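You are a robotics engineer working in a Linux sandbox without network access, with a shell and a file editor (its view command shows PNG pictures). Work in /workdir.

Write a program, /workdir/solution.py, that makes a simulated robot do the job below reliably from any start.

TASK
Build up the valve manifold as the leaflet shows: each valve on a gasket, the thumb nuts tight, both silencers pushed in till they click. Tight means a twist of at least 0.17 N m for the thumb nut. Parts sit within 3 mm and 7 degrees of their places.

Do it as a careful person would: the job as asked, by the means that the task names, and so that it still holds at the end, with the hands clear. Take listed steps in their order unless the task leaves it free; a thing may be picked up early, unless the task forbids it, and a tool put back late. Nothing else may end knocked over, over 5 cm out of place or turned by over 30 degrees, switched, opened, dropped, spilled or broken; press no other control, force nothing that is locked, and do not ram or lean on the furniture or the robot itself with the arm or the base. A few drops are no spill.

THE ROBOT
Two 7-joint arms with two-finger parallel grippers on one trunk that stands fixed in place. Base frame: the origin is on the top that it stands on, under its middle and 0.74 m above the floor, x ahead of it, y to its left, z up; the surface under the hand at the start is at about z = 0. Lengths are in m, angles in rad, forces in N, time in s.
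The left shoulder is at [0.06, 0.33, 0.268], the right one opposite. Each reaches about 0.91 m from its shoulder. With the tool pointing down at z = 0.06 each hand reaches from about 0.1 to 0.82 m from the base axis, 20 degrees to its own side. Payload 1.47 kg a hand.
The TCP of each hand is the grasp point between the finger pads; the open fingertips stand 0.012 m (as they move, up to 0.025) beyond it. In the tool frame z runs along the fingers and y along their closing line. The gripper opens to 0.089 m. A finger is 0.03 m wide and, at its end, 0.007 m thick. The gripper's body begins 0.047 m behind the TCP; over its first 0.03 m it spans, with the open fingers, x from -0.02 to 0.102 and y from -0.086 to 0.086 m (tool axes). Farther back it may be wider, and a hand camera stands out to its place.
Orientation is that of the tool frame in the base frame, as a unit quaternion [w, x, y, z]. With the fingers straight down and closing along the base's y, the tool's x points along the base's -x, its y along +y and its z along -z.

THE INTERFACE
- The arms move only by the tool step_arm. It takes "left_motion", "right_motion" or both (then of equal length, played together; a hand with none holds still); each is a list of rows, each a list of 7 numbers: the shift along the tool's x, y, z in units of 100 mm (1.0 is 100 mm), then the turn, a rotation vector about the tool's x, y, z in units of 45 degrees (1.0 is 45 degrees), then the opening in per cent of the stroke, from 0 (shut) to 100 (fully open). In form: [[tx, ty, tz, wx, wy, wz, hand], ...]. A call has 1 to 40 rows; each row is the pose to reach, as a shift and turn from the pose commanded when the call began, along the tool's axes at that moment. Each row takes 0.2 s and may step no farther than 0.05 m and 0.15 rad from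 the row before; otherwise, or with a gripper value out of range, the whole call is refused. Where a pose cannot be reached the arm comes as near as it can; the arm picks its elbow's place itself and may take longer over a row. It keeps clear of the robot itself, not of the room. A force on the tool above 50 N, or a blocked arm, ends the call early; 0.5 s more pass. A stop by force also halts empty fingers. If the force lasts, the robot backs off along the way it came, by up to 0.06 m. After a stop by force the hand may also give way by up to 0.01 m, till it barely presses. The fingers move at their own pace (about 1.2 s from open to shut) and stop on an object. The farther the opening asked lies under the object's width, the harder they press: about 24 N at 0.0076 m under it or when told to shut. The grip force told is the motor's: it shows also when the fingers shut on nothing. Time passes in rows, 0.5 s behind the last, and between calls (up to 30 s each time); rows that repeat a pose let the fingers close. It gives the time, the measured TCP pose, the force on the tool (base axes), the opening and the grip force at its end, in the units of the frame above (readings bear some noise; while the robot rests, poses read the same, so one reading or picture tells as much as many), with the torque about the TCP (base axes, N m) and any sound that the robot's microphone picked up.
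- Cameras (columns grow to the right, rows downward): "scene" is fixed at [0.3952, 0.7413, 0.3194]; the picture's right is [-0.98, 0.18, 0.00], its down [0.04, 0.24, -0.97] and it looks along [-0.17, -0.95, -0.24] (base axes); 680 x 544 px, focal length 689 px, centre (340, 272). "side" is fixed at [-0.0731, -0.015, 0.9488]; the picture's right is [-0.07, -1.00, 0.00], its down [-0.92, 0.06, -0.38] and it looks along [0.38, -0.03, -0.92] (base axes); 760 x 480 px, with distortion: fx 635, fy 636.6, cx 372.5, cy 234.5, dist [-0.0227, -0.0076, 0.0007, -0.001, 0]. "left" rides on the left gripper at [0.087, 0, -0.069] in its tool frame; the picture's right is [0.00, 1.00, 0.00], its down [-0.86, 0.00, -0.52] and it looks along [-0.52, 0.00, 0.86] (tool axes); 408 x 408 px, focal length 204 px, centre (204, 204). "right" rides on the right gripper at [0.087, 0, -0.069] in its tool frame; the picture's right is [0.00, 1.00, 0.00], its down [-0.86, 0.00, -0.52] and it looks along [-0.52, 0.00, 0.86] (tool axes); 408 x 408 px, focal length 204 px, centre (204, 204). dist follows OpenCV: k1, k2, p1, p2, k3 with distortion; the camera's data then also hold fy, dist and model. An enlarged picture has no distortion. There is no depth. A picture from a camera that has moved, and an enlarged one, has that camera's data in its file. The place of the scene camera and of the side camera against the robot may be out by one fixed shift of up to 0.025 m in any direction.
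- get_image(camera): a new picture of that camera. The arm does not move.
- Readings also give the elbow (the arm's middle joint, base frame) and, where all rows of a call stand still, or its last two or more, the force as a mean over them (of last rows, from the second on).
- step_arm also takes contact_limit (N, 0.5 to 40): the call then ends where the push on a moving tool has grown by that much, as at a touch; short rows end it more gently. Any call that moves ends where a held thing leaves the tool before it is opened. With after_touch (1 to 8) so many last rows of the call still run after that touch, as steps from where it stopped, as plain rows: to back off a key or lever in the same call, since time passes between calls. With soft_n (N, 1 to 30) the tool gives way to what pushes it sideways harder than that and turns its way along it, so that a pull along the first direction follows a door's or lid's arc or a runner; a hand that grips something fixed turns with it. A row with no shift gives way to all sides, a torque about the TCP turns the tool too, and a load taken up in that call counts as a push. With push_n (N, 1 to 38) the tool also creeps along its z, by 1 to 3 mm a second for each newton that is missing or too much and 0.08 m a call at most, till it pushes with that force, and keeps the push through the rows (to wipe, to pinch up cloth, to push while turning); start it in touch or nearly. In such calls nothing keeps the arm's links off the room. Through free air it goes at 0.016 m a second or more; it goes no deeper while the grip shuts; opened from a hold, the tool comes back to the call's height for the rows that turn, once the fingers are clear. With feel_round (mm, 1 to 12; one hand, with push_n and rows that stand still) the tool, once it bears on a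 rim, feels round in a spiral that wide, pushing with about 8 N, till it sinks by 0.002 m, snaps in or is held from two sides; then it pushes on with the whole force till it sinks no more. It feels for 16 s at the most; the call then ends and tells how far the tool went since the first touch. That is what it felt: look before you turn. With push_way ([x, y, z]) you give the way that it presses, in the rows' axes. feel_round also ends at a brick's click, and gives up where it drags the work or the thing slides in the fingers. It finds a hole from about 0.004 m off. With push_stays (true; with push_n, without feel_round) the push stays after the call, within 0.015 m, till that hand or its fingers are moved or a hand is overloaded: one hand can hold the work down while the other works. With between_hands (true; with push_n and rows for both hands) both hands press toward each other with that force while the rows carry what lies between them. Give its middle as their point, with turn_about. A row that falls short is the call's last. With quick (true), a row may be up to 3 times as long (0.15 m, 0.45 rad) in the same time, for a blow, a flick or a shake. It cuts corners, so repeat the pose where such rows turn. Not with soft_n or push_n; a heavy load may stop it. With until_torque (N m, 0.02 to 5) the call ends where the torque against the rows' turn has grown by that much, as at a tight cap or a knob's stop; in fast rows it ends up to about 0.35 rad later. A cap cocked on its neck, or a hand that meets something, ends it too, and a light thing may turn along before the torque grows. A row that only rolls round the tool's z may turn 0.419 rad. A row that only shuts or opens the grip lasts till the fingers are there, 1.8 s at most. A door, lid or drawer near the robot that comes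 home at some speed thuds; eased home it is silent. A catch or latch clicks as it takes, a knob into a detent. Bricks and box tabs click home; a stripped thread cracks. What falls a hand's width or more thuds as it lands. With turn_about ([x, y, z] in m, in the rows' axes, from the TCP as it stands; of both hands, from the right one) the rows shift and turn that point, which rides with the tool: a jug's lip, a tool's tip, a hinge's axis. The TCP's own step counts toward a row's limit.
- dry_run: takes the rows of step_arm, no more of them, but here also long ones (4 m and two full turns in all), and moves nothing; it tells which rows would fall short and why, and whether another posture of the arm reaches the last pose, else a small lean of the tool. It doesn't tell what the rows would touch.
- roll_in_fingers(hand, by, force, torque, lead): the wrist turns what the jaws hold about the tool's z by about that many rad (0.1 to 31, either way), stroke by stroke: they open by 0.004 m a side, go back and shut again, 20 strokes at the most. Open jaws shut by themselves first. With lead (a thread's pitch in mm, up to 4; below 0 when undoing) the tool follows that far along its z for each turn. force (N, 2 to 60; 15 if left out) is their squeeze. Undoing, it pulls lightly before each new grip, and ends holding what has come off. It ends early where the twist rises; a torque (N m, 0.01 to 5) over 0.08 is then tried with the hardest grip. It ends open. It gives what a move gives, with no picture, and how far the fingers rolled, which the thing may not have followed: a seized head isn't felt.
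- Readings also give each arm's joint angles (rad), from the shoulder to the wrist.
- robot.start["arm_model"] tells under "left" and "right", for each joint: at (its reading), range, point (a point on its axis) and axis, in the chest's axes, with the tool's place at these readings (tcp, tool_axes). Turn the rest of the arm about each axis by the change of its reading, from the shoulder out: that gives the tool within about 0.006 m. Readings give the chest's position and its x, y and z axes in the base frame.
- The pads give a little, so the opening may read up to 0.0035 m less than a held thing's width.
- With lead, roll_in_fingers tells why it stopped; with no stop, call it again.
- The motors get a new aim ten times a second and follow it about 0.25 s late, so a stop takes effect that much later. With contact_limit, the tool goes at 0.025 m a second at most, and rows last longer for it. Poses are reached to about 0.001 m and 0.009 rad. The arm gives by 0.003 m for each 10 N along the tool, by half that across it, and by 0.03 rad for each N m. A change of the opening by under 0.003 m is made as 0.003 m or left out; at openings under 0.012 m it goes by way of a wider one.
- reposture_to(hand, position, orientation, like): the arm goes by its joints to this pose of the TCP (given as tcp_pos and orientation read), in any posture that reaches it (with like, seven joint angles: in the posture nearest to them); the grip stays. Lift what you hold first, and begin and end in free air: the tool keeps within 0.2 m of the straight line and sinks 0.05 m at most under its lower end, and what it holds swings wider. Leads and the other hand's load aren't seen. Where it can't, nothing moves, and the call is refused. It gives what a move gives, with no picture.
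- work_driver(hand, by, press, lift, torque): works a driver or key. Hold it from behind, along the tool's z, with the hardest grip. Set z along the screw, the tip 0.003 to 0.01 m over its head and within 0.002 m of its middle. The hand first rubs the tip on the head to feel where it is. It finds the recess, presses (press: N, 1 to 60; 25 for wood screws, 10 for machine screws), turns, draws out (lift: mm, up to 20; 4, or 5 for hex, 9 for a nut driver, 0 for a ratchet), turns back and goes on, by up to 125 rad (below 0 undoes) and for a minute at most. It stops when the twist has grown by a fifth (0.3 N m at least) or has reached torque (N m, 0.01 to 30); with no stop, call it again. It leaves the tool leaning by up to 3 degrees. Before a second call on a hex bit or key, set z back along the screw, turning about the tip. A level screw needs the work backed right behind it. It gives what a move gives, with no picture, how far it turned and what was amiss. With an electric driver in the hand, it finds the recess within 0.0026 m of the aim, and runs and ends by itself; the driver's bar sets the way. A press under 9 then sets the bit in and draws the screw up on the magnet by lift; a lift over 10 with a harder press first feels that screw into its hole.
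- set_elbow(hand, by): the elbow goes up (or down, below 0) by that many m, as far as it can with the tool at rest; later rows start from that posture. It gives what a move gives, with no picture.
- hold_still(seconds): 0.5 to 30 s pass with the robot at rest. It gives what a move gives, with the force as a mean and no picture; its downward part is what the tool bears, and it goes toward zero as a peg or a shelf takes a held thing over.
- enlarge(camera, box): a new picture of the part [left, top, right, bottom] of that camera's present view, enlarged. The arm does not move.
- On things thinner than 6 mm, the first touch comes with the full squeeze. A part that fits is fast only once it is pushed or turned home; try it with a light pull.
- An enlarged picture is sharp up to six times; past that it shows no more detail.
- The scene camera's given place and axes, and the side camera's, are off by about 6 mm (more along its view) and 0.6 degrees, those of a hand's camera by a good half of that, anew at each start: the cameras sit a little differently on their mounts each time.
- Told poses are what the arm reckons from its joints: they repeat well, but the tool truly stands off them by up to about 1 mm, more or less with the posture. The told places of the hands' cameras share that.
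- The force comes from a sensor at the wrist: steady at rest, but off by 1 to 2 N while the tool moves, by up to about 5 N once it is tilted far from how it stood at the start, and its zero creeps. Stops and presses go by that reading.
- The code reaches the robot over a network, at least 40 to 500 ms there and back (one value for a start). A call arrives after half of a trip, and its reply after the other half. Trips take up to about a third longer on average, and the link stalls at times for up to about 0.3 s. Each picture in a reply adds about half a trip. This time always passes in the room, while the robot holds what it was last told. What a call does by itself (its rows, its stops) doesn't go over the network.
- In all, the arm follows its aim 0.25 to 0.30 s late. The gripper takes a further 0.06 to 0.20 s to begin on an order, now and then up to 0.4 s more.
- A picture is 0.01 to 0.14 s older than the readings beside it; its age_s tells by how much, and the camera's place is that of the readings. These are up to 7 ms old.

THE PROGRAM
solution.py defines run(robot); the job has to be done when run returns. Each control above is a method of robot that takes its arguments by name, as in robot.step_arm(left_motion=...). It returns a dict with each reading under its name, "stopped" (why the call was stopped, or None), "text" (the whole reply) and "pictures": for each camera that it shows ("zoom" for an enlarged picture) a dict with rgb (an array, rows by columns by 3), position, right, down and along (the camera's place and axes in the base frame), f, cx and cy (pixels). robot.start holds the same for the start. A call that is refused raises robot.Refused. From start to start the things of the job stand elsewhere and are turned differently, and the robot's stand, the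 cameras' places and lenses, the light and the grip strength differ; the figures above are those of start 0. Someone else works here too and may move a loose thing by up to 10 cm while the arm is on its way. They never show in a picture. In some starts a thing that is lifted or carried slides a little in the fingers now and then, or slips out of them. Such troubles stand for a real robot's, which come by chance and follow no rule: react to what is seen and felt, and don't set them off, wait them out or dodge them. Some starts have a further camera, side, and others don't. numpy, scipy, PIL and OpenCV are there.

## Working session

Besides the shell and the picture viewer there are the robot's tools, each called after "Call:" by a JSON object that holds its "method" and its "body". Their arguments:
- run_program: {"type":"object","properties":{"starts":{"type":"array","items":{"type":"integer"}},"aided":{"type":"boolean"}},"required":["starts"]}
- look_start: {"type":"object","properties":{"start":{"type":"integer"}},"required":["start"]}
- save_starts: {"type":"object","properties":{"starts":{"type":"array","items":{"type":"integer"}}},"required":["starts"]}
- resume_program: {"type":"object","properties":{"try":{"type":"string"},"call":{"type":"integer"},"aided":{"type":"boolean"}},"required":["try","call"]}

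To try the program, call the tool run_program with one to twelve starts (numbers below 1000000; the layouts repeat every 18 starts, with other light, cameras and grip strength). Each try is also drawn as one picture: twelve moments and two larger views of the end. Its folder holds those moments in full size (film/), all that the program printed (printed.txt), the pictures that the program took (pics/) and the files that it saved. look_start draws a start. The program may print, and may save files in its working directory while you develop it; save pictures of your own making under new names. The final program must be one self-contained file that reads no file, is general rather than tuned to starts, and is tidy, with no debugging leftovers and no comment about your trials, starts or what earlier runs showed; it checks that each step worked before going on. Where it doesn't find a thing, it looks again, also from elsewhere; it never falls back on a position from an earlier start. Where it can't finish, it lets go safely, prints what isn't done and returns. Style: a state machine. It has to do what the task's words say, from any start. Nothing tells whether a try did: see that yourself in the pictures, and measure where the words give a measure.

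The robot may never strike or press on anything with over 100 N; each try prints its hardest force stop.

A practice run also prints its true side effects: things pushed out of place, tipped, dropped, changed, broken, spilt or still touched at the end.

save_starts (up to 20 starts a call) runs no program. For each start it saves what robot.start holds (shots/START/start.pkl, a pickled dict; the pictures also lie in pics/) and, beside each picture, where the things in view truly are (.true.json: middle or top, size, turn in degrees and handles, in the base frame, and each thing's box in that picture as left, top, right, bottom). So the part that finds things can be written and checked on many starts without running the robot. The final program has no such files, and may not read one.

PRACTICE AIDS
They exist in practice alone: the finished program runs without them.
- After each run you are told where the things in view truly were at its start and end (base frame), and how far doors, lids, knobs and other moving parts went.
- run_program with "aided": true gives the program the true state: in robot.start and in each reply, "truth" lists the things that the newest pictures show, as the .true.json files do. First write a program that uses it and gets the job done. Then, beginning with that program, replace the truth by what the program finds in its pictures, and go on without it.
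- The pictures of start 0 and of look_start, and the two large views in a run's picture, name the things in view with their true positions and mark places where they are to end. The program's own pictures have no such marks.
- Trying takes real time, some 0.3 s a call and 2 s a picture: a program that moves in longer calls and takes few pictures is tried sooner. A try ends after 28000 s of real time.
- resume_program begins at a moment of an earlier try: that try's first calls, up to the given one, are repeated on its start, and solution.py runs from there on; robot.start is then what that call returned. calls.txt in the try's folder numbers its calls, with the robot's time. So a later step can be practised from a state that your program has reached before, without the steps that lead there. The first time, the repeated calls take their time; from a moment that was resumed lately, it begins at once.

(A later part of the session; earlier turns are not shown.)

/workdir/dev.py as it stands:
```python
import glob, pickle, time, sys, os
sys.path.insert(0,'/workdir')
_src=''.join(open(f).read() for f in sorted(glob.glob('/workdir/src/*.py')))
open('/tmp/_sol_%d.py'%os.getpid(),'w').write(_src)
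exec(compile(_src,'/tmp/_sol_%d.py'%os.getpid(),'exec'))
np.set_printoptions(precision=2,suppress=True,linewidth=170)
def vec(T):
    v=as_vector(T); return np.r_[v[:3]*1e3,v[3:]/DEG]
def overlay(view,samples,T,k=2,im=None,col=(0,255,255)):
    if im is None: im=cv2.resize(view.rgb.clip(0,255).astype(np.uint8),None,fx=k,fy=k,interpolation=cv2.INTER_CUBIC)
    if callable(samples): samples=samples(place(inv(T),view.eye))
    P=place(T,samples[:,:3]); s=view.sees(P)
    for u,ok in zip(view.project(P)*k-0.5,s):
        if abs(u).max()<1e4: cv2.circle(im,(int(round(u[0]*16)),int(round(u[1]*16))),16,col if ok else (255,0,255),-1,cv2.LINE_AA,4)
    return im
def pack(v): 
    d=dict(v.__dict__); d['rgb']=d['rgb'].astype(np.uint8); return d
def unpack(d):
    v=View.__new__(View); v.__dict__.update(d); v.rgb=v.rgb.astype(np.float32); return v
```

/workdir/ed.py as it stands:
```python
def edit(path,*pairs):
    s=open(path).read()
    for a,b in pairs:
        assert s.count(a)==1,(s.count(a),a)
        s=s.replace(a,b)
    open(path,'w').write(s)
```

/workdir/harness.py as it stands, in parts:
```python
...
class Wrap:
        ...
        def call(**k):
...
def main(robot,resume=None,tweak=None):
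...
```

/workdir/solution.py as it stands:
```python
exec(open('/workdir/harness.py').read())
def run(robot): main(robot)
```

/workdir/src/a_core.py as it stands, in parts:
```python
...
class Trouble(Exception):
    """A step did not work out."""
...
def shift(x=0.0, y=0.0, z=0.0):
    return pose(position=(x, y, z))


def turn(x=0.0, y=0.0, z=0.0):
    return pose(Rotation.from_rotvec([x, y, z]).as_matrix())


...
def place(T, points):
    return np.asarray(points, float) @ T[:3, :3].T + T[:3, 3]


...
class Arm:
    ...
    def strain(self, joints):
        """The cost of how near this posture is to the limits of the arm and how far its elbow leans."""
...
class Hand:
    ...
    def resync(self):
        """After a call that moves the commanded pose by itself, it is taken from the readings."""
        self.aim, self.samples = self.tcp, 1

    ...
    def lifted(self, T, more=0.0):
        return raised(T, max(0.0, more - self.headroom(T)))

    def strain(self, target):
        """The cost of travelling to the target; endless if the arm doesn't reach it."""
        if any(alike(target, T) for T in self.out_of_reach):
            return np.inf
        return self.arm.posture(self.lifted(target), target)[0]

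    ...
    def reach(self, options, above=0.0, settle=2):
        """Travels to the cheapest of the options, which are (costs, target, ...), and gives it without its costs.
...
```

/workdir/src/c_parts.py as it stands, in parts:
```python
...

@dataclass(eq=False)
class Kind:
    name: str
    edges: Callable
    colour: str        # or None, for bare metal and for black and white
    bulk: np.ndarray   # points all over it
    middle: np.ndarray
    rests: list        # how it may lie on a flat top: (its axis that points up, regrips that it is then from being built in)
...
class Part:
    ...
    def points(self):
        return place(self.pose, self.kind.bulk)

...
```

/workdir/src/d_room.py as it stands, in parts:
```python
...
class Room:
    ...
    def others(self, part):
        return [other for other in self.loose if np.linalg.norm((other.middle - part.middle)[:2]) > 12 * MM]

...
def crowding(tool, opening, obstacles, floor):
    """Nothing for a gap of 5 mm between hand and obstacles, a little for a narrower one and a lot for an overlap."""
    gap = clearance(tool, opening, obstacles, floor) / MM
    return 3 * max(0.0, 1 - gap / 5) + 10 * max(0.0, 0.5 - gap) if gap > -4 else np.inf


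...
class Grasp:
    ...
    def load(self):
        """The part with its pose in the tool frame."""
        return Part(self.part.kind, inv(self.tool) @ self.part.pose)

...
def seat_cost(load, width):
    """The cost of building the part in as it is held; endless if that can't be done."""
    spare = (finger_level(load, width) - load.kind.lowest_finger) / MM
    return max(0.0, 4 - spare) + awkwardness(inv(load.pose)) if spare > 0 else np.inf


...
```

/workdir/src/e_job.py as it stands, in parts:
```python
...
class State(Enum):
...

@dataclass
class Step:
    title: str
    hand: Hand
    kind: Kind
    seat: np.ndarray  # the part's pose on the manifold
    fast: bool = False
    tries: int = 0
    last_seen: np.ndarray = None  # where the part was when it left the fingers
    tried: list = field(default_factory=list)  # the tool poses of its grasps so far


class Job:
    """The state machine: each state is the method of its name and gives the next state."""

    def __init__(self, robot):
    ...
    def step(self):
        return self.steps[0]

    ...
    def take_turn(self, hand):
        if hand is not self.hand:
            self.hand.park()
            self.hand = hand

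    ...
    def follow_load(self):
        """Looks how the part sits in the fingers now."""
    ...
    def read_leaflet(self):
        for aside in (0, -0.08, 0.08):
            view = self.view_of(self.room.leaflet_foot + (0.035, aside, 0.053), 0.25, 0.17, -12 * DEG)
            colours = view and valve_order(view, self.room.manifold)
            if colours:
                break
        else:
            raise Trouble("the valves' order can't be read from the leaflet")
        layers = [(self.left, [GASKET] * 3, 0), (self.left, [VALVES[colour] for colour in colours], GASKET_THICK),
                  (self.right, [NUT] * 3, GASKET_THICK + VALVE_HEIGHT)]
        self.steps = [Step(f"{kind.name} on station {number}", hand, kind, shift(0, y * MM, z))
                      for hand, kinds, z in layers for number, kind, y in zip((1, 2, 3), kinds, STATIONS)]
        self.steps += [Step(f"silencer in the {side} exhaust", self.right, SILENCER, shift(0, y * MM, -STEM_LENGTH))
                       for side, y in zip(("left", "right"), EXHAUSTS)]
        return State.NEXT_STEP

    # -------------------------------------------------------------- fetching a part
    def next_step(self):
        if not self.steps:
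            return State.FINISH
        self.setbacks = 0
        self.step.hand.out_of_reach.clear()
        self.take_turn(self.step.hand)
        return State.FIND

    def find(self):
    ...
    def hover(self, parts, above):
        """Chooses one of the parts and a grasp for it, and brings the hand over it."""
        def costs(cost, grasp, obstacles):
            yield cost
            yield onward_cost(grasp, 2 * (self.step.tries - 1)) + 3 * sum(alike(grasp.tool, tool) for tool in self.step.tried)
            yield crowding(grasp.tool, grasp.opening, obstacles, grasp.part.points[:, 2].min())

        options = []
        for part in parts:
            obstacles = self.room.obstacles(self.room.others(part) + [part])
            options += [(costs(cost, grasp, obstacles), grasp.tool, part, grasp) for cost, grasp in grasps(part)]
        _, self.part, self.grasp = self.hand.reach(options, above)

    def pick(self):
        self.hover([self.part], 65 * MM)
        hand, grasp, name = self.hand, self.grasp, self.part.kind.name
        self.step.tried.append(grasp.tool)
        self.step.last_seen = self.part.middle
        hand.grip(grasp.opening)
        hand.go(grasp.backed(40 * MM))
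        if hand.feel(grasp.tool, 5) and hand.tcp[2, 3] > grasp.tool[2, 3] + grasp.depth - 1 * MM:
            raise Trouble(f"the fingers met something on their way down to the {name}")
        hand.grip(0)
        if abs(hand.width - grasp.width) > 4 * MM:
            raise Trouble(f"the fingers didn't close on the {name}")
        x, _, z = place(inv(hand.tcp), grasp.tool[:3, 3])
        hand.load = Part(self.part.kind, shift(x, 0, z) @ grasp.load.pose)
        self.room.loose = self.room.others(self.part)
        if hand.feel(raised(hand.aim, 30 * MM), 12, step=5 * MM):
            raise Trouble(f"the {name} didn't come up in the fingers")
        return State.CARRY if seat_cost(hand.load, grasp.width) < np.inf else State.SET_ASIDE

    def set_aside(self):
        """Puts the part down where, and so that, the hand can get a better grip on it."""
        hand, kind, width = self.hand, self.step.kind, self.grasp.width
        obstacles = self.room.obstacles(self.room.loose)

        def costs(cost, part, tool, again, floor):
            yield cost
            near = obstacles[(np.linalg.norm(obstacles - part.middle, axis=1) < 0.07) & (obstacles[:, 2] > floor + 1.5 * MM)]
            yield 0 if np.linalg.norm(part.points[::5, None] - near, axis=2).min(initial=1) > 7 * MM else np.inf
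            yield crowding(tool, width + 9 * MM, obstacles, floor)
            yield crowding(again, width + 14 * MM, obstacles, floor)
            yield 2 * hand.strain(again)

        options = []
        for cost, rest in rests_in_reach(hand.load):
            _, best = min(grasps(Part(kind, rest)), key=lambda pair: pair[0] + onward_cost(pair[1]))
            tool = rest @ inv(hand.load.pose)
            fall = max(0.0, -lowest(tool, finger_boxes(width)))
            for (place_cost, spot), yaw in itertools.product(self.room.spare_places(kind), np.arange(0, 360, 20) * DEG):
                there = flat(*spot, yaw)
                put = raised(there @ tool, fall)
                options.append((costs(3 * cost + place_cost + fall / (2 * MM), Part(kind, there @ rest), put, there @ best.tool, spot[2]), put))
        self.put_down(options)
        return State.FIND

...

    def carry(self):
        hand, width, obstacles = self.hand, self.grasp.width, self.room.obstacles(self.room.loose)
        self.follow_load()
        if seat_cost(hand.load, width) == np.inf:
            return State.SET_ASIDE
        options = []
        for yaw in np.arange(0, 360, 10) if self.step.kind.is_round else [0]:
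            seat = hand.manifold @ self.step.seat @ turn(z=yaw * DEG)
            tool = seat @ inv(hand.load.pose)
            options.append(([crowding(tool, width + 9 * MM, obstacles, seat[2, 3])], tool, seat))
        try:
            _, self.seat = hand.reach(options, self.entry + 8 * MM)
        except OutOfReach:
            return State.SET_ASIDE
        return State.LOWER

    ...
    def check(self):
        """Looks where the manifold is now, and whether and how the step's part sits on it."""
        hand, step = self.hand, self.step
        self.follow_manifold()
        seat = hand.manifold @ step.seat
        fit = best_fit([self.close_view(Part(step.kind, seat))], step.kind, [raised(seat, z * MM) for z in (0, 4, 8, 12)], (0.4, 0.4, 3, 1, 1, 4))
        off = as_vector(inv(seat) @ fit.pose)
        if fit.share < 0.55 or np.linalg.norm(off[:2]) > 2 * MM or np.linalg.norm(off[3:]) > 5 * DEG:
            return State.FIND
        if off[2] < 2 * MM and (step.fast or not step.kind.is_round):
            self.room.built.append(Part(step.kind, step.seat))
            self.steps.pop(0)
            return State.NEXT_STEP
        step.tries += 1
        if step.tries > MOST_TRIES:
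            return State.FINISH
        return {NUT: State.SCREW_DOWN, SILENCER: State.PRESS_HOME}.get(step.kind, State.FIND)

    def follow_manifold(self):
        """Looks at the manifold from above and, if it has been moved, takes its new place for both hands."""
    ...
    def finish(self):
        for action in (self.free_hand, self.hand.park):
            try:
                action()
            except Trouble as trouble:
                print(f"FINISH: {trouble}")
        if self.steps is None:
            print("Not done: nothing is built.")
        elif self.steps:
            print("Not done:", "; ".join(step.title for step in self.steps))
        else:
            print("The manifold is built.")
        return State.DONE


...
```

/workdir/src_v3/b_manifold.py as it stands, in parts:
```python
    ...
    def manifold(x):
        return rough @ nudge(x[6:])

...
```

```bash
cd /workdir && cat > e1.py <<'E'
from ed import edit
edit('src/e_job.py',
('''@dataclass
class Step:
    title: str
    hand: Hand
    kind: Kind
    seat: np.ndarray  # the part's pose on the manifold
''','''@dataclass(eq=False)
class Step:
    title: str
    hand: Hand
    kind: Kind
    seat: np.ndarray  # the part's pose on the manifold
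'''),
('''    tried: list = field(default_factory=list)  # the tool poses of its grasps so far
''','''    tried: list = field(default_factory=list)  # the tool poses of its grasps so far

    @cached_property
    def result(self):
        return Part(self.kind, self.seat)
'''),
('''        layers = [(self.left, [GASKET] * 3, 0), (self.left, [VALVES[colour] for colour in colours], GASKET_THICK),
                  (self.right, [NUT] * 3, GASKET_THICK + VALVE_HEIGHT)]
        self.steps = [Step(f"{kind.name} on station {number}", hand, kind, shift(0, y * MM, z))
                      for hand, kinds, z in layers for number, kind, y in zip((1, 2, 3), kinds, STATIONS)]
        self.steps += [Step(f"silencer in the {side} exhaust", self.right, SILENCER, shift(0, y * MM, -STEM_LENGTH))
                       for side, y in zip(("left", "right"), EXHAUSTS)]
        return State.NEXT_STEP
''','''        stack = [(self.left, [GASKET] * 3, 0), (self.left, [VALVES[colour] for colour in colours], GASKET_THICK),
                 (self.right, [NUT] * 3, GASKET_THICK + VALVE_HEIGHT)]
        layers = [[Step(f"{kind.name} on station {number}", hand, kind, shift(0, y * MM, z))
                   for number, kind, y in zip((1, 2, 3), kinds, STATIONS)] for hand, kinds, z in stack]
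        layers.append([Step(f"silencer in the {side} exhaust", self.right, SILENCER, shift(0, y * MM, -STEM_LENGTH))
                       for side, y in zip(("left", "right"), EXHAUSTS)])
        self.steps = [step for layer in layers for step in layer + layer[:-1]]  # a finished layer is checked once more
        return State.NEXT_STEP
'''),
('''        self.take_turn(self.step.hand)
        return State.FIND
''','''        self.take_turn(self.step.hand)
        return State.CHECK if self.step.result in self.room.built else State.FIND
'''),
('''            yield crowding(grasp.tool, grasp.opening, obstacles, grasp.part.points[:, 2].min())

        options = []
''','''            yield crowding(grasp.tool, grasp.opening, obstacles, grasp.part.points[:, 2].min())
            if not self.step.kind.is_round and seat_cost(grasp.load, grasp.width) < np.inf:
                (crowded,), tool, _ = next(self.seatings(grasp.load, grasp.width))
                yield min(crowded + self.hand.strain(tool), 2 * REGRIP_COST)

        options = []
'''),
('''        self.step.last_seen = self.part.middle
''','''        self.step.last_seen, self.step.fast = self.part.middle, False
'''),
('''        obstacles = self.room.obstacles(self.room.loose)

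        def costs(cost, part, tool, again, floor):
            yield cost
            near = obstacles[(np.linalg.norm(obstacles - part.middle, axis=1) < 0.07) & (obstacles[:, 2] > floor + 1.5 * MM)]
''','''        obstacles = self.room.obstacles(self.room.loose)
        taken = np.vstack([obstacles] + [place(self.room.manifold, step.result.points) for step in self.steps if step.kind is GASKET])

        def costs(cost, part, tool, again, floor):
            yield cost
            near = taken[(np.linalg.norm(taken - part.middle, axis=1) < 0.07) & (taken[:, 2] > floor + 1.5 * MM)]
'''),
('''    def carry(self):
        hand, width, obstacles = self.hand, self.grasp.width, self.room.obstacles(self.room.loose)
        self.follow_load()
        if seat_cost(hand.load, width) == np.inf:
            return State.SET_ASIDE
        options = []
        for yaw in np.arange(0, 360, 10) if self.step.kind.is_round else [0]:
            seat = hand.manifold @ self.step.seat @ turn(z=yaw * DEG)
            tool = seat @ inv(hand.load.pose)
            options.append(([crowding(tool, width + 9 * MM, obstacles, seat[2, 3])], tool, seat))
        try:
            _, self.seat = hand.reach(options, self.entry + 8 * MM)
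''','''    def seatings(self, load, width):
        """The ways to build the part in from this hold, as (costs, the tool's pose, the part's pose)."""
        obstacles = self.room.obstacles([])
        for yaw in range(0, 360, 10) if load.kind.is_round else [0]:
            seat = self.hand.manifold @ self.step.seat @ turn(z=yaw * DEG)
            tool = seat @ inv(load.pose)
            yield [crowding(tool, width + 9 * MM, obstacles, seat[2, 3])], tool, seat

    def carry(self):
        hand, width = self.hand, self.grasp.width
        self.follow_load()
        if seat_cost(hand.load, width) == np.inf:
            return State.SET_ASIDE
        try:
            _, self.seat = hand.reach(self.seatings(hand.load, width), self.entry + 8 * MM)
'''),
('''        hand, step = self.hand, self.step
        self.follow_manifold()
''','''        hand, step = self.hand, self.step
        self.room.built = [part for part in self.room.built if part is not step.result]
        self.follow_manifold()
'''),
('''            self.room.built.append(Part(step.kind, step.seat))
''','''            self.room.built.append(step.result)
            self.room.loose = self.room.others(Part(step.kind, seat))
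'''),
('''            print("Not done:", "; ".join(step.title for step in self.steps))
''','''            print("Not done:", "; ".join(dict.fromkeys(step.title for step in self.steps if step.result not in self.room.built)))
'''),
)
E
python e1.py; cat exp_drop.py; python -c "import dev"; cat t_plan.py | head -50
```

```text
exec(open('/workdir/harness.py').read())
def run(robot):
    w=Wrap(robot); job=Job(w); patch_states(w); t0=time.time()
    rng=np.random.default_rng(int(abs(robot.start['right_tcp_pos'][1])*1e4))
    D=[]
    try:
        job.get_ready(); job.calibrate(); job.read_leaflet(); steps=list(job.steps)
        def overview(h):
            job.take_turn(h); h.opening=STROKE
            for yaw in (0,30):
                if h.travel(tool_pose(place(h.manifold,(0.01,0,0.13)),h.side*yaw*DEG)):
                    v=h.look(h.manifold[:3,3],0.135); D.append(dict(tag='over',view=pack(v),hand=h.name,manifold=h.manifold,truth=w.truth))
        overview(job.left)
        for i in (0,1,3,4,6,7,8):
            try:
                job.steps=[steps[i]]; job.next_step(); job.find(); job.pick(); h=job.hand
                a=h.lifted(h.aim); h.go(a,settle=0)
                seat=(h.manifold@steps[i].seat)[:3,3]; way=(seat-a[:3,3])*(1,1,0); f=rng.uniform(0.0,0.8)
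                n=int(np.linalg.norm(way)/0.035)+1; rows=[]
                for k in range(n+2):
                    if k/n>=f: h.opening=0.05
                    rows.append(h.row(shift(*(way*min(k+1,n)/n))@a))
                h.call('step_arm',**{h.name+'_motion':rows}); h.resync(); h.load=None; h.grip(STROKE)
            except Trouble as e:
                P('TROUBLE',e); job.free_hand()
        overview(job.right)
        seen={}
        for h in (job.right,job.left):
            job.take_turn(h); found=[]
            for x,y in ((0.01,0.26),(0,0.08),(0,-0.08),(-0.08,0.2)):
                c=np.r_[job.room.manifold[:2,3]+(x,h.side*y),0.01]
                v=job.view_of(c,0.27,0.14)
                if v is None: continue
                D.append(dict(tag='far',view=pack(v),hand=h.name,centre=c,manifold=h.manifold,truth=w.truth))
                for t in w.truth:
                    if t['name'] in (('thumb nut',) if h.side<0 else ('valve gasket','solenoid valve')) and not any(np.allclose(t['centre'],u['centre'],atol=0.003) for u in found): found.append(t)
            for t in found:
                P('REST',t['name'],t['centre'],t.get('yaw'),t.get('tilt'))
                if h.side>0 and not t.get('tilt'): continue
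                for yaw in (rng.uniform(-60,60),rng.uniform(100,260)):
                    try:
                        if h.travel(tool_pose(np.array(t['centre'])+(0,0,0.095),yaw*DEG)):
                            v=h.look(np.array(t['centre']),0.032 if h.side<0 else 0.06); D.append(dict(tag='near',view=pack(v),hand=h.name,thing=t,manifold=h.manifold,truth=w.truth))
                    except Trouble as e: P('TROUBLE',e)
    except BaseException: P(traceback.format_exc())
    finally:
        pickle.dump(D,open('drops.pkl','wb')); P('END',w.t,time.time()-t0)
# offline: plans the way of oddly lying parts to their seats
from dev import *
import types
O=pickle.load(open('oddposes.pkl','rb'))
def make(start):
    D=pickle.load(open(f'runs/026_start{start}/drops.pkl','rb'))
    robot=types.SimpleNamespace(start=pickle.load(open('shots/0/start.pkl','rb')))
    job=Job(robot); M=D[0]['manifold']; job.room.furnish(M)
    for h in job.hands: h.manifold=M
    for e in D:
        if e['tag']=='far' and job.room.yellow_tray is None: job.room.note_trays(unpack(e['view']))
    job.room.trays['grey']=place(flat(M[0,3]-0.035,M[1,3]+0.262,0),GREY_TRAY_POINTS)
    return job
def travel(self,target,above=0,settle=2):
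    ok=self.strain(target)<np.inf
    if ok: self.last=target
    return ok
Hand.travel=travel
def put_down(self,options):
    tool,=self.hand.reach(options); self.new=Part(self.hand.load.kind,tool@self.hand.load.pose); self.hand.load=None
Job.put_down=put_down
Job.follow_load=lambda self:None
def plan(job,kind,T,built=()):
    job.hand=job.right if kind.is_round else job.left
    z={GASKET:0,NUT:0.031,SILENCER:-STEM_LENGTH}.get(kind,0.003)
    job.steps=[Step('',job.hand,kind,shift(0,0.104 if kind is SILENCER else 0.05,z))]; job.room.built=list(built)
    part=Part(kind,T); out=[]
    for n in range(5):
        job.step.tries+=1; job.room.loose=[part]; t0=time.time(); job.hand.load=None; job.hand.opening=STROKE
        try: job.hover([part],0)
        except OutOfReach: return out+['NO GRASP']
        g=job.grasp; job.hand.load=g.load; job.room.loose=[]; job.hand.opening=0
        gap=clearance(g.tool,g.opening,job.room.obstacles([]),part.points[:,2].min())
        out.append(f"pick {g.grip.point}{'XYZ'[g.grip.axis.argmax()]} yaw {tool_yaw(g.tool)/DEG:.0f} tilt {g.tilt/DEG:.0f} roll {np.arcsin(g.tool[2,1])/DEG:.0f} gap {min(gap*1e3,99):.1f} str {job.hand.strain(g.tool):.1f} {time.time()-t0:.1f}s"); t0=time.time()
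        if job.carry() is State.LOWER: return out+[f'seat yaw {tool_yaw(job.hand.last)/DEG:.0f} tilt {tool_tilt(job.hand.last)/DEG:.0f} str {job.hand.strain(job.hand.last):.1f} low {finger_level(g.load,g.width)*1e3:.1f}']
        try: job.set_aside()
        except OutOfReach: return out+['NO PLACE']
        part=job.new; out.append(f"aside at {((part.middle-job.room.manifold[:3,3])*1e3).round()} up {part.pose[2,:3].round(1)} tilt {tool_tilt(job.hand.last)/DEG:.0f} {time.time()-t0:.1f}s")
    return out+['LOOP']
if __name__=='__main__':
    jobs={}
    for start,i,k,T in O:
        job=jobs.get(start) or jobs.setdefault(start,make(start))
        print(start,i,KINDS[k].name,((Part(KINDS[k],T).middle-job.room.manifold[:3,3])*1e3).round(),'up',T[2,:3].round(2))
        for l in plan(job,KINDS[k],T): print('      ',l)
```

```bash
cd /workdir && cat > e1.py <<'E'
from ed import edit
edit('src/e_job.py',
('''            yield crowding(grasp.tool, grasp.opening, obstacles, grasp.part.points[:, 2].min())
''','''            yield crowding(grasp.tool, grasp.opening, np.vstack([obstacles, grasp.part.points]), grasp.part.points[:, 2].min())
'''),
("next(self.seatings(grasp.load, grasp.width))","next(self.seatings(grasp.load, grasp.width, obstacles))"),
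("self.room.obstacles(self.room.others(part) + [part])","self.room.obstacles(self.room.others(part))"),
('''    def seatings(self, load, width):
        """The ways to build the part in from this hold, as (costs, the tool's pose, the part's pose)."""
        obstacles = self.room.obstacles([])
''','''    def seatings(self, load, width, obstacles):
        """The ways to build the part in from this hold, as (costs, the tool's pose, the part's pose)."""
'''),
("hand.reach(self.seatings(hand.load, width), self.entry + 8 * MM)","hand.reach(self.seatings(hand.load, width, self.room.obstacles(self.room.loose)), self.entry + 8 * MM)"),
)
E
python e1.py; timeout 550 python t_plan.py > /tmp/plan.txt; grep -c . /tmp/plan.txt; grep -c "NO \|LOOP" /tmp/plan.txt; head -70 /tmp/plan.txt | cut -c1-130
```

```text
124
0
30 8 thumb nut [   7. -219.  -17.] up [-0.03 -0.05  1.  ]
       pick (0, 0, 11.5)Y yaw 147 tilt -12 roll 0 gap 11.2 str 0.1 0.3s
       seat yaw -140 tilt -16 str 0.0 low 4.1
30 10 thumb nut [  5. -68.  11.] up [-0.14  0.01  0.99]
       pick (0, 0, 11.5)Y yaw 131 tilt 0 roll -0 gap 5.5 str 0.3 0.1s
       seat yaw -140 tilt -8 str 0.0 low 3.0
30 12 thumb nut [ -12. -158.  -25.] up [-0.07 -0.02 -1.  ]
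       pick (0, 0, 11.5)Y yaw -94 tilt 45 roll 2 gap 1.3 str 0.6 0.8s
       aside at [ 0. 92. 20.] up [ 1. -0.  0.] tilt -41 1.6s
       pick (0, 0, 14)Y yaw -160 tilt 55 roll 0 gap 6.6 str 0.7 0.1s
       seat yaw -140 tilt -35 str 0.0 low -5.4
30 18 blue valve [ 20. 147. -20.] up [ 0.01 -1.   -0.01]
       pick (11, 0, 14)X yaw 90 tilt 55 roll -0 gap 6.5 str 0.5 0.2s
       aside at [ 0. 92. 20.] up [0. 0. 1.] tilt -36 0.1s
       pick (0, 0, 18)Y yaw 140 tilt 0 roll 0 gap 7.9 str 0.1 0.0s
       seat yaw -0 tilt -0 str 0.3 low 8.0
30 20 yellow valve [18. 73. 18.] up [-0.22 -0.01  0.98]
       pick (16, 0, 18)Y yaw 179 tilt 0 roll 0 gap 9.1 str 0.2 0.1s
       seat yaw 180 tilt 13 str 0.2 low 5.0
31 8 thumb nut [ -46. -193.  -15.] up [-1.   -0.   -0.08]
       pick (0, 0, 11.5)Y yaw 126 tilt -24 roll -0 gap 4.6 str 0.3 0.2s
       aside at [   5. -213.  -17.] up [ 1. -0.  0.] tilt -29 1.9s
       pick (0, 0, 14)Y yaw 120 tilt 55 roll 0 gap 8.3 str 0.5 0.1s
       seat yaw -120 tilt -35 str 0.0 low -5.4
31 10 thumb nut [ -9. -29.  11.] up [-0.13 -0.03  0.99]
       pick (0, 0, 11.5)Y yaw -91 tilt 0 roll -2 gap 4.7 str 0.1 0.1s
       seat yaw -120 tilt -7 str 0.0 low 3.1
31 12 thumb nut [ -17. -213.  -17.] up [-0.12  0.1   0.99]
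       pick (0, 0, 11.5)Y yaw -116 tilt -12 roll -5 gap 5.7 str 0.1 0.5s
       seat yaw -120 tilt -20 str 0.0 low 3.1
31 18 yellow valve [ 25. 147. -17.] up [-0.06 -0.01  1.  ]
       pick (11, 0, 14)X yaw -88 tilt 0 roll -4 gap 5.9 str 0.4 0.3s
       seat yaw -90 tilt 1 str 0.4 low 6.9
32 8 thumb nut [ -16. -120.    9.] up [-0.14 -0.06  0.99]
       pick (0, 0, 11.5)Y yaw 172 tilt -12 roll -2 gap 5.7 str 0.1 0.3s
       seat yaw -130 tilt -4 str 0.0 low 7.1
32 10 thumb nut [ -16. -121.    9.] up [-0.23 -0.02  0.97]
       pick (0, 0, 11.5)Y yaw -129 tilt 0 roll 0 gap 4.1 str 0.7 0.1s
       seat yaw -130 tilt 13 str 0.0 low 1.7
32 12 thumb nut [ -12. -157.  -27.] up [-0.05 -0.05 -1.  ]
       pick (0, 0, 11.5)Y yaw -80 tilt 45 roll 2 gap 2.6 str 0.5 0.8s
       aside at [ 0. 92. 20.] up [1. 0. 0.] tilt -42 1.7s
       pick (0, 0, 14)Y yaw 140 tilt 55 roll 0 gap 10.7 str 0.4 0.0s
       seat yaw -130 tilt -35 str 0.0 low -5.4
32 18 yellow valve [ 14. 107.  15.] up [ 0.01 -0.12  0.99]
       pick (0, 0, 18)Y yaw 171 tilt 0 roll 7 gap 23.2 str 0.1 0.0s
       seat yaw 180 tilt -0 str 0.2 low 7.9
33 8 thumb nut [-15. -27.  20.] up [-0.37 -0.04 -0.93]
       pick (0, 0, 11.5)Y yaw 172 tilt -24 roll -0 gap -1.2 str 0.1 0.1s
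       aside at [  16. -212.   -9.] up [ 1. -0.  0.] tilt 44 2.2s
       pick (0, 0, 14)Y yaw 140 tilt 55 roll 0 gap 18.2 str 1.2 0.1s
       seat yaw -130 tilt -35 str 0.0 low -5.4
33 10 thumb nut [-11. -29.   5.] up [-0.68  0.04 -0.73]
       pick (0, 0, 11.5)Y yaw -21 tilt 12 roll 0 gap -1.3 str 0.4 0.2s
       aside at [  0. -92.  14.] up [ 0.  0. -1.] tilt -31 3.5s
       pick (0, 0, 11.5)Y yaw -74 tilt 55 roll 0 gap 70.7 str 0.5 0.5s
       aside at [  16. -212.   -9.] up [ 1. -0.  0.] tilt -35 2.1s
       pick (0, 0, 14)Y yaw 140 tilt 55 roll 0 gap 18.4 str 1.2 0.1s
       seat yaw -130 tilt -35 str 0.0 low -5.4
33 12 thumb nut [-10. -70.   8.] up [ 0.06 -0.   -1.  ]
       pick (0, 0, 11.5)Y yaw -88 tilt 55 roll -3 gap 4.6 str 0.5 0.5s
       aside at [  16. -212.   -9.] up [-1. -0.  0.] tilt -35 2.1s
       pick (0, 0, 14)Y yaw 140 tilt 55 roll 0 gap 18.4 str 1.2 0.1s
       seat yaw -130 tilt -35 str 0.0 low -5.4
33 18 blue valve [ 15. 148. -15.] up [-0.   -0.84 -0.54]
       pick (11, 0, 14)X yaw -96 tilt 0 roll -0 gap 3.1 str 0.4 0.2s
       aside at [-0. 92. 14.] up [-0. -1.  0.] tilt 33 0.1s
       pick (0, 0, 14)Z yaw 140 tilt 45 roll -0 gap 5.4 str 1.8 0.2s
       aside at [  0. -92.  54.] up [-1.  0.  0.] tilt -45 0.3s
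       pick (0, 0, 18)Y yaw 100 tilt 55 roll 0 gap 42.5 str 0.4 0.3s
```

```bash
cd /workdir && cat > stub_drop.py <<'E'
exec(open('/workdir/harness.py').read())
def run(robot):
    rng=np.random.default_rng(int(abs(robot.start['right_tcp_pos'][1])*1e4+abs(robot.start['left_tcp_pos'][1])*1e5))
    carry=Job.carry; seen=set()
    def dropping(job):
        if job.step.title not in seen:
            seen.add(job.step.title)
            if rng.random()<0.4:
                h=job.hand; a=h.lifted(h.aim); h.go(a,settle=0)
                seat=(h.manifold@job.step.seat)[:3,3]; way=(seat-a[:3,3])*(1,1,0)*rng.uniform(0.0,1.0)
                n=int(np.linalg.norm(way)/0.035)+1; rows=[]
                for k in range(n+1):
                    if k>=n-1: h.opening=min(h.width+0.02,STROKE)
                    rows.append(h.row(shift(*(way*min(k+1,n)/n))@a))
                h.call('step_arm',**{h.name+'_motion':rows}); h.resync(); h.opening=0
                raise Trouble('TEST DROP')
        return carry(job)
    Job.carry=dropping
    main(robot)
E
cp stub_drop.py solution.py
```

```text
(no output)
```

Call:
{"method": "run_program", "body": {"starts": [37,40,41,42], "aided": true}}

```text
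start 37: the program ran to its end; ended at 1601 s after 1091 calls; force stops 0; side effects: none; picture: runs/028_start37/film.png
truly, at the start (base frame, m): valve gasket middle [0.266, 0.178, 0.019], turned -90.0 degrees; solenoid valve middle [0.366, 0.07, 0.019], turned -90.0 degrees; valve gasket middle [0.267, 0.124, 0.019], turned -90.0 degrees; solenoid valve middle [0.365, 0.178, 0.019], turned -90.0 degrees; valve gasket middle [0.267, 0.07, 0.019], turned -90.0 degrees; solenoid valve middle [0.366, 0.124, 0.019], turned -90.0 degrees; thumb nut middle [0.264, -0.347, 0.013], turned 93.0 degrees; thumb nut middle [0.277, -0.392, 0.013], turned 51.0 degrees; thumb nut middle [0.269, -0.455, 0.013], turned 93.0 degrees; silencer middle [0.319, -0.351, 0.013], turned -148.0 degrees; silencer middle [0.338, -0.428, 0.033], turned 93.0 degrees; blue t-shirt middle [0.302, -0.669, 0.04], its own corners (two of the hem, then the upper outer ends) [[0.347, -0.728, 0.006], [0.299, -0.692, 0.005], [0.309, -0.57, 0.005], [0.385, -0.708, 0.005]], the middle of its top edge [0.295, -0.644, 0.061], 17% lying open; shirt basket middle [0.3, -0.665, 0.025], turned -90.0 degrees; valve manifold middle [0.303, -0.14, 0.038], turned -90.0 degrees; leaflet middle [0.538, -0.14, 0.133], turned -90.0 degrees; grey valve tray middle [0.322, 0.124, 0.009], turned -90.0 degrees
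truly, at the end (base frame, m): valve gasket middle [0.304, -0.191, 0.034], turned -91.0 degrees; solenoid valve middle [0.314, -0.091, 0.05], turned -92.0 degrees; valve gasket middle [0.303, -0.091, 0.034], turned -92.0 degrees; solenoid valve middle [0.313, -0.139, 0.05], turned 90.0 degrees; valve gasket middle [0.302, -0.139, 0.034], turned -89.0 degrees; solenoid valve middle [0.315, -0.191, 0.05], turned -91.0 degrees; thumb nut middle [0.303, -0.14, 0.072], turned 120.0 degrees; thumb nut middle [0.303, -0.19, 0.072], turned 164.0 degrees; thumb nut middle [0.303, -0.09, 0.072], turned 21.0 degrees; silencer middle [0.303, -0.244, 0.044], turned -114.0 degrees; silencer middle [0.303, -0.036, 0.044], turned 170.0 degrees; orange t-shirt middle [0.302, 0.391, 0.04], its own corners (two of the hem, then the upper outer ends) [[0.346, 0.332, 0.006], [0.298, 0.368, 0.005], [0.308, 0.49, 0.005], [0.385, 0.352, 0.005]], the middle of its top edge [0.295, 0.416, 0.061], 17% lying open; shirt basket middle [0.3, 0.395, 0.025], turned -90.0 degrees; yellow parts tray middle [0.302, -0.4, 0.011], turned -87.0 degrees; blue t-shirt middle [0.302, -0.669, 0.04], its own corners (two of the hem, then the upper outer ends) [[0.347, -0.728, 0.006], [0.299, -0.692, 0.005], [0.309, -0.57, 0.005], [0.385, -0.708, 0.005]], the middle of its top edge [0.295, -0.644, 0.061], 17% lying open; shirt basket middle [0.3, -0.665, 0.025], turned -90.0 degrees
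CARRY: TEST DROP
CARRY: TEST DROP
PICK: the blue valve didn't come up in the fingers
CARRY: TEST DROP
CARRY: TEST DROP
CARRY: TEST DROP
CARRY: the right hand was stopped: stopped in row 2 (right hand): the held thing left the tool; the commanded pose is now the measured one
The manifold is built.

start 40: the program ran to its end; ended at 2083 s after 1238 calls; force stops 0; side effects: none; picture: runs/028_start40/film.png
truly, at the start (base frame, m): valve gasket middle [0.268, 0.276, 0.019], turned -90.0 degrees; solenoid valve middle [0.367, 0.168, 0.019], turned -90.0 degrees; valve gasket middle [0.268, 0.222, 0.019], turned -90.0 degrees; solenoid valve middle [0.367, 0.276, 0.019], turned -90.0 degrees; valve gasket middle [0.268, 0.168, 0.019], turned -90.0 degrees; solenoid valve middle [0.367, 0.222, 0.019], turned -90.0 degrees; thumb nut middle [0.286, -0.248, 0.013], turned -142.0 degrees; thumb nut middle [0.268, -0.302, 0.013], turned 90.0 degrees; thumb nut middle [0.268, -0.356, 0.013], turned 90.0 degrees; silencer middle [0.338, -0.272, 0.033], turned 90.0 degrees; silencer middle [0.338, -0.332, 0.033], turned 90.0 degrees; leaflet middle [0.543, -0.042, 0.133], turned -91.0 degrees; grey valve tray middle [0.323, 0.222, 0.009], turned -90.0 degrees; valve manifold middle [0.303, -0.04, 0.038], turned -90.0 degrees; yellow parts tray middle [0.303, -0.302, 0.011], turned -90.0 degrees; blue t-shirt middle [0.302, -0.569, 0.04], its own corners (two of the hem, then the upper outer ends) [[0.347, -0.628, 0.006], [0.298, -0.592, 0.005], [0.309, -0.47, 0.005], [0.385, -0.608, 0.005]], the middle of its top edge [0.295, -0.544, 0.061], 17% lying open
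truly, at the end (base frame, m): valve gasket middle [0.302, -0.089, 0.035], turned -87.0 degrees; solenoid valve middle [0.314, 0.009, 0.05], turned -90.0 degrees; valve gasket middle [0.303, -0.04, 0.034], turned -90.0 degrees; solenoid valve middle [0.314, -0.04, 0.05], turned -90.0 degrees; valve gasket middle [0.303, 0.01, 0.035], turned -90.0 degrees; solenoid valve middle [0.398, -0.081, 0.013], turned -40.0 degrees; thumb nut middle [0.303, 0.01, 0.072], turned 5.0 degrees; thumb nut middle [0.303, -0.04, 0.072], turned 130.0 degrees; thumb nut middle [0.303, -0.09, 0.072], turned 6.0 degrees; silencer middle [0.338, -0.272, 0.033], turned 90.0 degrees; silencer middle [0.338, -0.332, 0.033], turned 90.0 degrees; orange t-shirt middle [0.302, 0.491, 0.04], its own corners (two of the hem, then the upper outer ends) [[0.346, 0.432, 0.006], [0.298, 0.468, 0.005], [0.308, 0.59, 0.005], [0.385, 0.452, 0.005]], the middle of its top edge [0.295, 0.516, 0.061], 17% lying open; blue t-shirt middle [0.302, -0.569, 0.04], its own corners (two of the hem, then the upper outer ends) [[0.347, -0.628, 0.006], [0.298, -0.592, 0.005], [0.309, -0.47, 0.005], [0.385, -0.608, 0.005]], the middle of its top edge [0.295, -0.544, 0.061], 17% lying open; shirt basket middle [0.3, 0.495, 0.025], turned -90.0 degrees; shirt basket middle [0.3, -0.565, 0.025], turned -90.0 degrees; yellow parts tray middle [0.303, -0.302, 0.011], turned -90.0 degrees
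CARRY: TEST DROP
LOWER: the left hand fell short of its pose
CARRY: TEST DROP
CARRY: TEST DROP
CARRY: the right hand was stopped: stopped (right hand): the held thing left the tool; the commanded pose is now the measured one
PICK: the fingers didn't close on the silencer
PICK: the fingers didn't close on the silencer
PICK: the fingers didn't close on the silencer
PICK: the fingers didn't close on the silencer
PICK: the fingers didn't close on the silencer
PICK: the fingers didn't close on the silencer
PICK: the fingers didn't close on the silencer
PICK: the fingers met something on their way down to the silencer
PICK: the fingers didn't close on the silencer
PICK: the fingers didn't close on the silencer
Not done: silencer in the left exhaust; silencer in the right exhaust

start 41: the program ran to its end; ended at 1975 s after 1160 calls; force stops 0; side effects: none; picture: runs/028_start41/film.png
truly, at the start (base frame, m): valve gasket middle [0.258, 0.322, 0.019], turned -91.0 degrees; solenoid valve middle [0.355, 0.212, 0.019], turned -91.0 degrees; valve gasket middle [0.257, 0.268, 0.019], turned -91.0 degrees; solenoid valve middle [0.357, 0.32, 0.019], turned -91.0 degrees; valve gasket middle [0.256, 0.214, 0.019], turned -91.0 degrees; solenoid valve middle [0.356, 0.266, 0.019], turned -91.0 degrees; thumb nut middle [0.255, -0.2, 0.013], turned 93.0 degrees; thumb nut middle [0.258, -0.254, 0.013], turned 93.0 degrees; thumb nut middle [0.335, -0.301, 0.013], turned -5.0 degrees; silencer middle [0.294, -0.284, 0.013], turned 120.0 degrees; silencer middle [0.316, -0.195, 0.013], turned 51.0 degrees; leaflet middle [0.545, 0.027, 0.133], turned -92.0 degrees; yellow parts tray middle [0.293, -0.252, 0.011], turned -87.0 degrees; valve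 manifold middle [0.303, 0.01, 0.038], turned -90.0 degrees; grey valve tray middle [0.312, 0.267, 0.009], turned -91.0 degrees; folded blue t-shirt middle [0.553, -0.483, 0.031], turned -89.0 degrees
truly, at the end (base frame, m): valve gasket middle [0.303, -0.04, 0.035], turned -91.0 degrees; solenoid valve middle [0.314, 0.06, 0.05], turned -90.0 degrees; valve gasket middle [0.303, 0.011, 0.035], turned -90.0 degrees; solenoid valve middle [0.303, -0.08, 0.076], turned -70.0 degrees; valve gasket middle [0.303, 0.06, 0.035], turned -90.0 degrees; solenoid valve middle [0.356, 0.266, 0.019], turned -91.0 degrees; thumb nut middle [0.255, -0.2, 0.013], turned 93.0 degrees; thumb nut middle [0.258, -0.254, 0.013], turned 93.0 degrees; thumb nut middle [0.335, -0.301, 0.013], turned -5.0 degrees; silencer middle [0.293, -0.284, 0.013], turned -151.0 degrees; silencer middle [0.316, -0.195, 0.013], turned 142.0 degrees; blue t-shirt middle [0.302, -0.519, 0.04], its own corners (two of the hem, then the upper outer ends) [[0.347, -0.578, 0.006], [0.298, -0.542, 0.005], [0.309, -0.42, 0.005], [0.385, -0.558, 0.005]], the middle of its top edge [0.295, -0.494, 0.061], 17% lying open; orange t-shirt middle [0.301, 0.541, 0.04], its own corners (two of the hem, then the upper outer ends) [[0.346, 0.482, 0.006], [0.298, 0.518, 0.005], [0.308, 0.64, 0.005], [0.385, 0.502, 0.005]], the middle of its top edge [0.295, 0.566, 0.061], 17% lying open; shirt basket middle [0.3, -0.515, 0.025], turned -90.0 degrees; shirt basket middle [0.3, 0.545, 0.025], turned -90.0 degrees; grey valve tray middle [0.312, 0.267, 0.009], turned -91.0 degrees
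CARRY: TEST DROP
PICK: the gasket didn't come up in the fingers
CARRY: TEST DROP
CARRY: TEST DROP
SET_ASIDE: the left arm reaches none of the poses that would do
FIND: no yellow valve is to be seen
FIND: no yellow valve is to be seen
FIND: no yellow valve is to be seen
FIND: no yellow valve is to be seen
PICK: the fingers met something on their way down to the yellow valve
PICK: the fingers met something on their way down to the yellow valve
Not done: yellow valve on station 2; green valve on station 3; thumb nut on station 1; thumb nut on station 2; thumb nut on station 3; silencer in the left exhaust; silencer in the right exhaust

start 42: the program ran to its end; ended at 1290 s after 878 calls; force stops 0; side effects: none; picture: runs/028_start42/film.png
truly, at the start (base frame, m): valve gasket middle [0.262, 0.338, 0.019], turned -94.0 degrees; solenoid valve middle [0.354, 0.224, 0.019], turned -94.0 degrees; valve gasket middle [0.259, 0.284, 0.019], turned -94.0 degrees; solenoid valve middle [0.361, 0.332, 0.019], turned -94.0 degrees; valve gasket middle [0.255, 0.23, 0.019], turned -94.0 degrees; solenoid valve middle [0.357, 0.278, 0.019], turned -94.0 degrees; thumb nut middle [0.268, -0.198, 0.013], turned 90.0 degrees; thumb nut middle [0.268, -0.252, 0.013], turned 90.0 degrees; thumb nut middle [0.268, -0.306, 0.013], turned 90.0 degrees; silencer middle [0.319, -0.204, 0.013], turned 12.0 degrees; silencer middle [0.335, -0.244, 0.013], turned 170.0 degrees; grey valve tray middle [0.314, 0.281, 0.009], turned -94.0 degrees; leaflet middle [0.538, 0.01, 0.133], turned -90.0 degrees; valve manifold middle [0.303, 0.01, 0.038], turned -90.0 degrees; yellow parts tray middle [0.303, -0.252, 0.011], turned -90.0 degrees; orange t-shirt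 middle [0.301, 0.541, 0.04], its own corners (two of the hem, then the upper outer ends) [[0.346, 0.482, 0.006], [0.298, 0.518, 0.005], [0.308, 0.64, 0.005], [0.385, 0.502, 0.005]], the middle of its top edge [0.295, 0.566, 0.061], 17% lying open
truly, at the end (base frame, m): valve gasket middle [0.303, -0.04, 0.034], turned -90.0 degrees; solenoid valve middle [0.315, 0.06, 0.05], turned -90.0 degrees; valve gasket middle [0.303, 0.01, 0.034], turned -90.0 degrees; solenoid valve middle [0.315, 0.009, 0.05], turned -90.0 degrees; valve gasket middle [0.303, 0.06, 0.034], turned -92.0 degrees; solenoid valve middle [0.315, -0.041, 0.05], turned -90.0 degrees; thumb nut middle [0.303, 0.06, 0.072], turned 132.0 degrees; thumb nut middle [0.303, 0.01, 0.072], turned 118.0 degrees; thumb nut middle [0.303, -0.04, 0.072], turned 113.0 degrees; silencer middle [0.303, 0.114, 0.044], turned 62.0 degrees; silencer middle [0.303, -0.094, 0.044], turned 10.0 degrees; blue t-shirt middle [0.302, -0.519, 0.04], its own corners (two of the hem, then the upper outer ends) [[0.347, -0.578, 0.006], [0.298, -0.542, 0.005], [0.309, -0.42, 0.005], [0.385, -0.558, 0.005]], the middle of its top edge [0.295, -0.494, 0.061], 17% lying open; orange t-shirt middle [0.301, 0.541, 0.04], its own corners (two of the hem, then the upper outer ends) [[0.346, 0.482, 0.006], [0.298, 0.518, 0.005], [0.308, 0.64, 0.005], [0.385, 0.502, 0.005]], the middle of its top edge [0.295, 0.566, 0.061], 17% lying open; shirt basket middle [0.3, -0.515, 0.025], turned -90.0 degrees; shirt basket middle [0.3, 0.545, 0.025], turned -90.0 degrees; grey valve tray middle [0.314, 0.281, 0.009], turned -94.0 degrees
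CARRY: TEST DROP
CARRY: TEST DROP
The manifold is built.
```

```bash
cd /workdir; grep -n "^PRINT\|^NEXT_STEP" runs/028_start40/o.txt | cut -c1-150
```

```text
6:NEXT_STEP #97 106s cpu 2 gasket on station 1
26:NEXT_STEP #132 158s cpu 5 gasket on station 2
36:PRINT CARRY: TEST DROP
59:NEXT_STEP #197 257s cpu 15 gasket on station 3
81:NEXT_STEP #234 329s cpu 18 gasket on station 1
85:NEXT_STEP #240 334s cpu 19 gasket on station 2
89:NEXT_STEP #246 340s cpu 20 blue valve on station 1
109:NEXT_STEP #281 390s cpu 24 yellow valve on station 2
129:NEXT_STEP #316 444s cpu 26 green valve on station 3
148:PRINT LOWER: the left hand fell short of its pose
153:NEXT_STEP #356 519s cpu 29 blue valve on station 1
157:NEXT_STEP #362 525s cpu 30 yellow valve on station 2
161:NEXT_STEP #368 530s cpu 31 thumb nut on station 1
172:PRINT CARRY: TEST DROP
213:NEXT_STEP #506 774s cpu 50 thumb nut on station 2
250:NEXT_STEP #610 968s cpu 64 thumb nut on station 3
261:PRINT CARRY: TEST DROP
278:PRINT CARRY: the right hand was stopped: stopped (right hand): the held thing left the tool; the commanded pose is now the measured one
338:NEXT_STEP #847 1397s cpu 112 thumb nut on station 1
342:NEXT_STEP #853 1402s cpu 113 thumb nut on station 2
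346:NEXT_STEP #859 1407s cpu 114 silencer in the left exhaust
353:PRINT PICK: the fingers didn't close on the silencer
363:PRINT PICK: the fingers didn't close on the silencer
373:PRINT PICK: the fingers didn't close on the silencer
383:PRINT PICK: the fingers didn't close on the silencer
396:PRINT PICK: the fingers didn't close on the silencer
409:PRINT PICK: the fingers didn't close on the silencer
422:PRINT PICK: the fingers didn't close on the silencer
435:PRINT PICK: the fingers met something on their way down to the silencer
448:PRINT PICK: the fingers didn't close on the silencer
461:PRINT PICK: the fingers didn't close on the silencer
463:PRINT Not done: silencer in the left exhaust; silencer in the right exhaust
```

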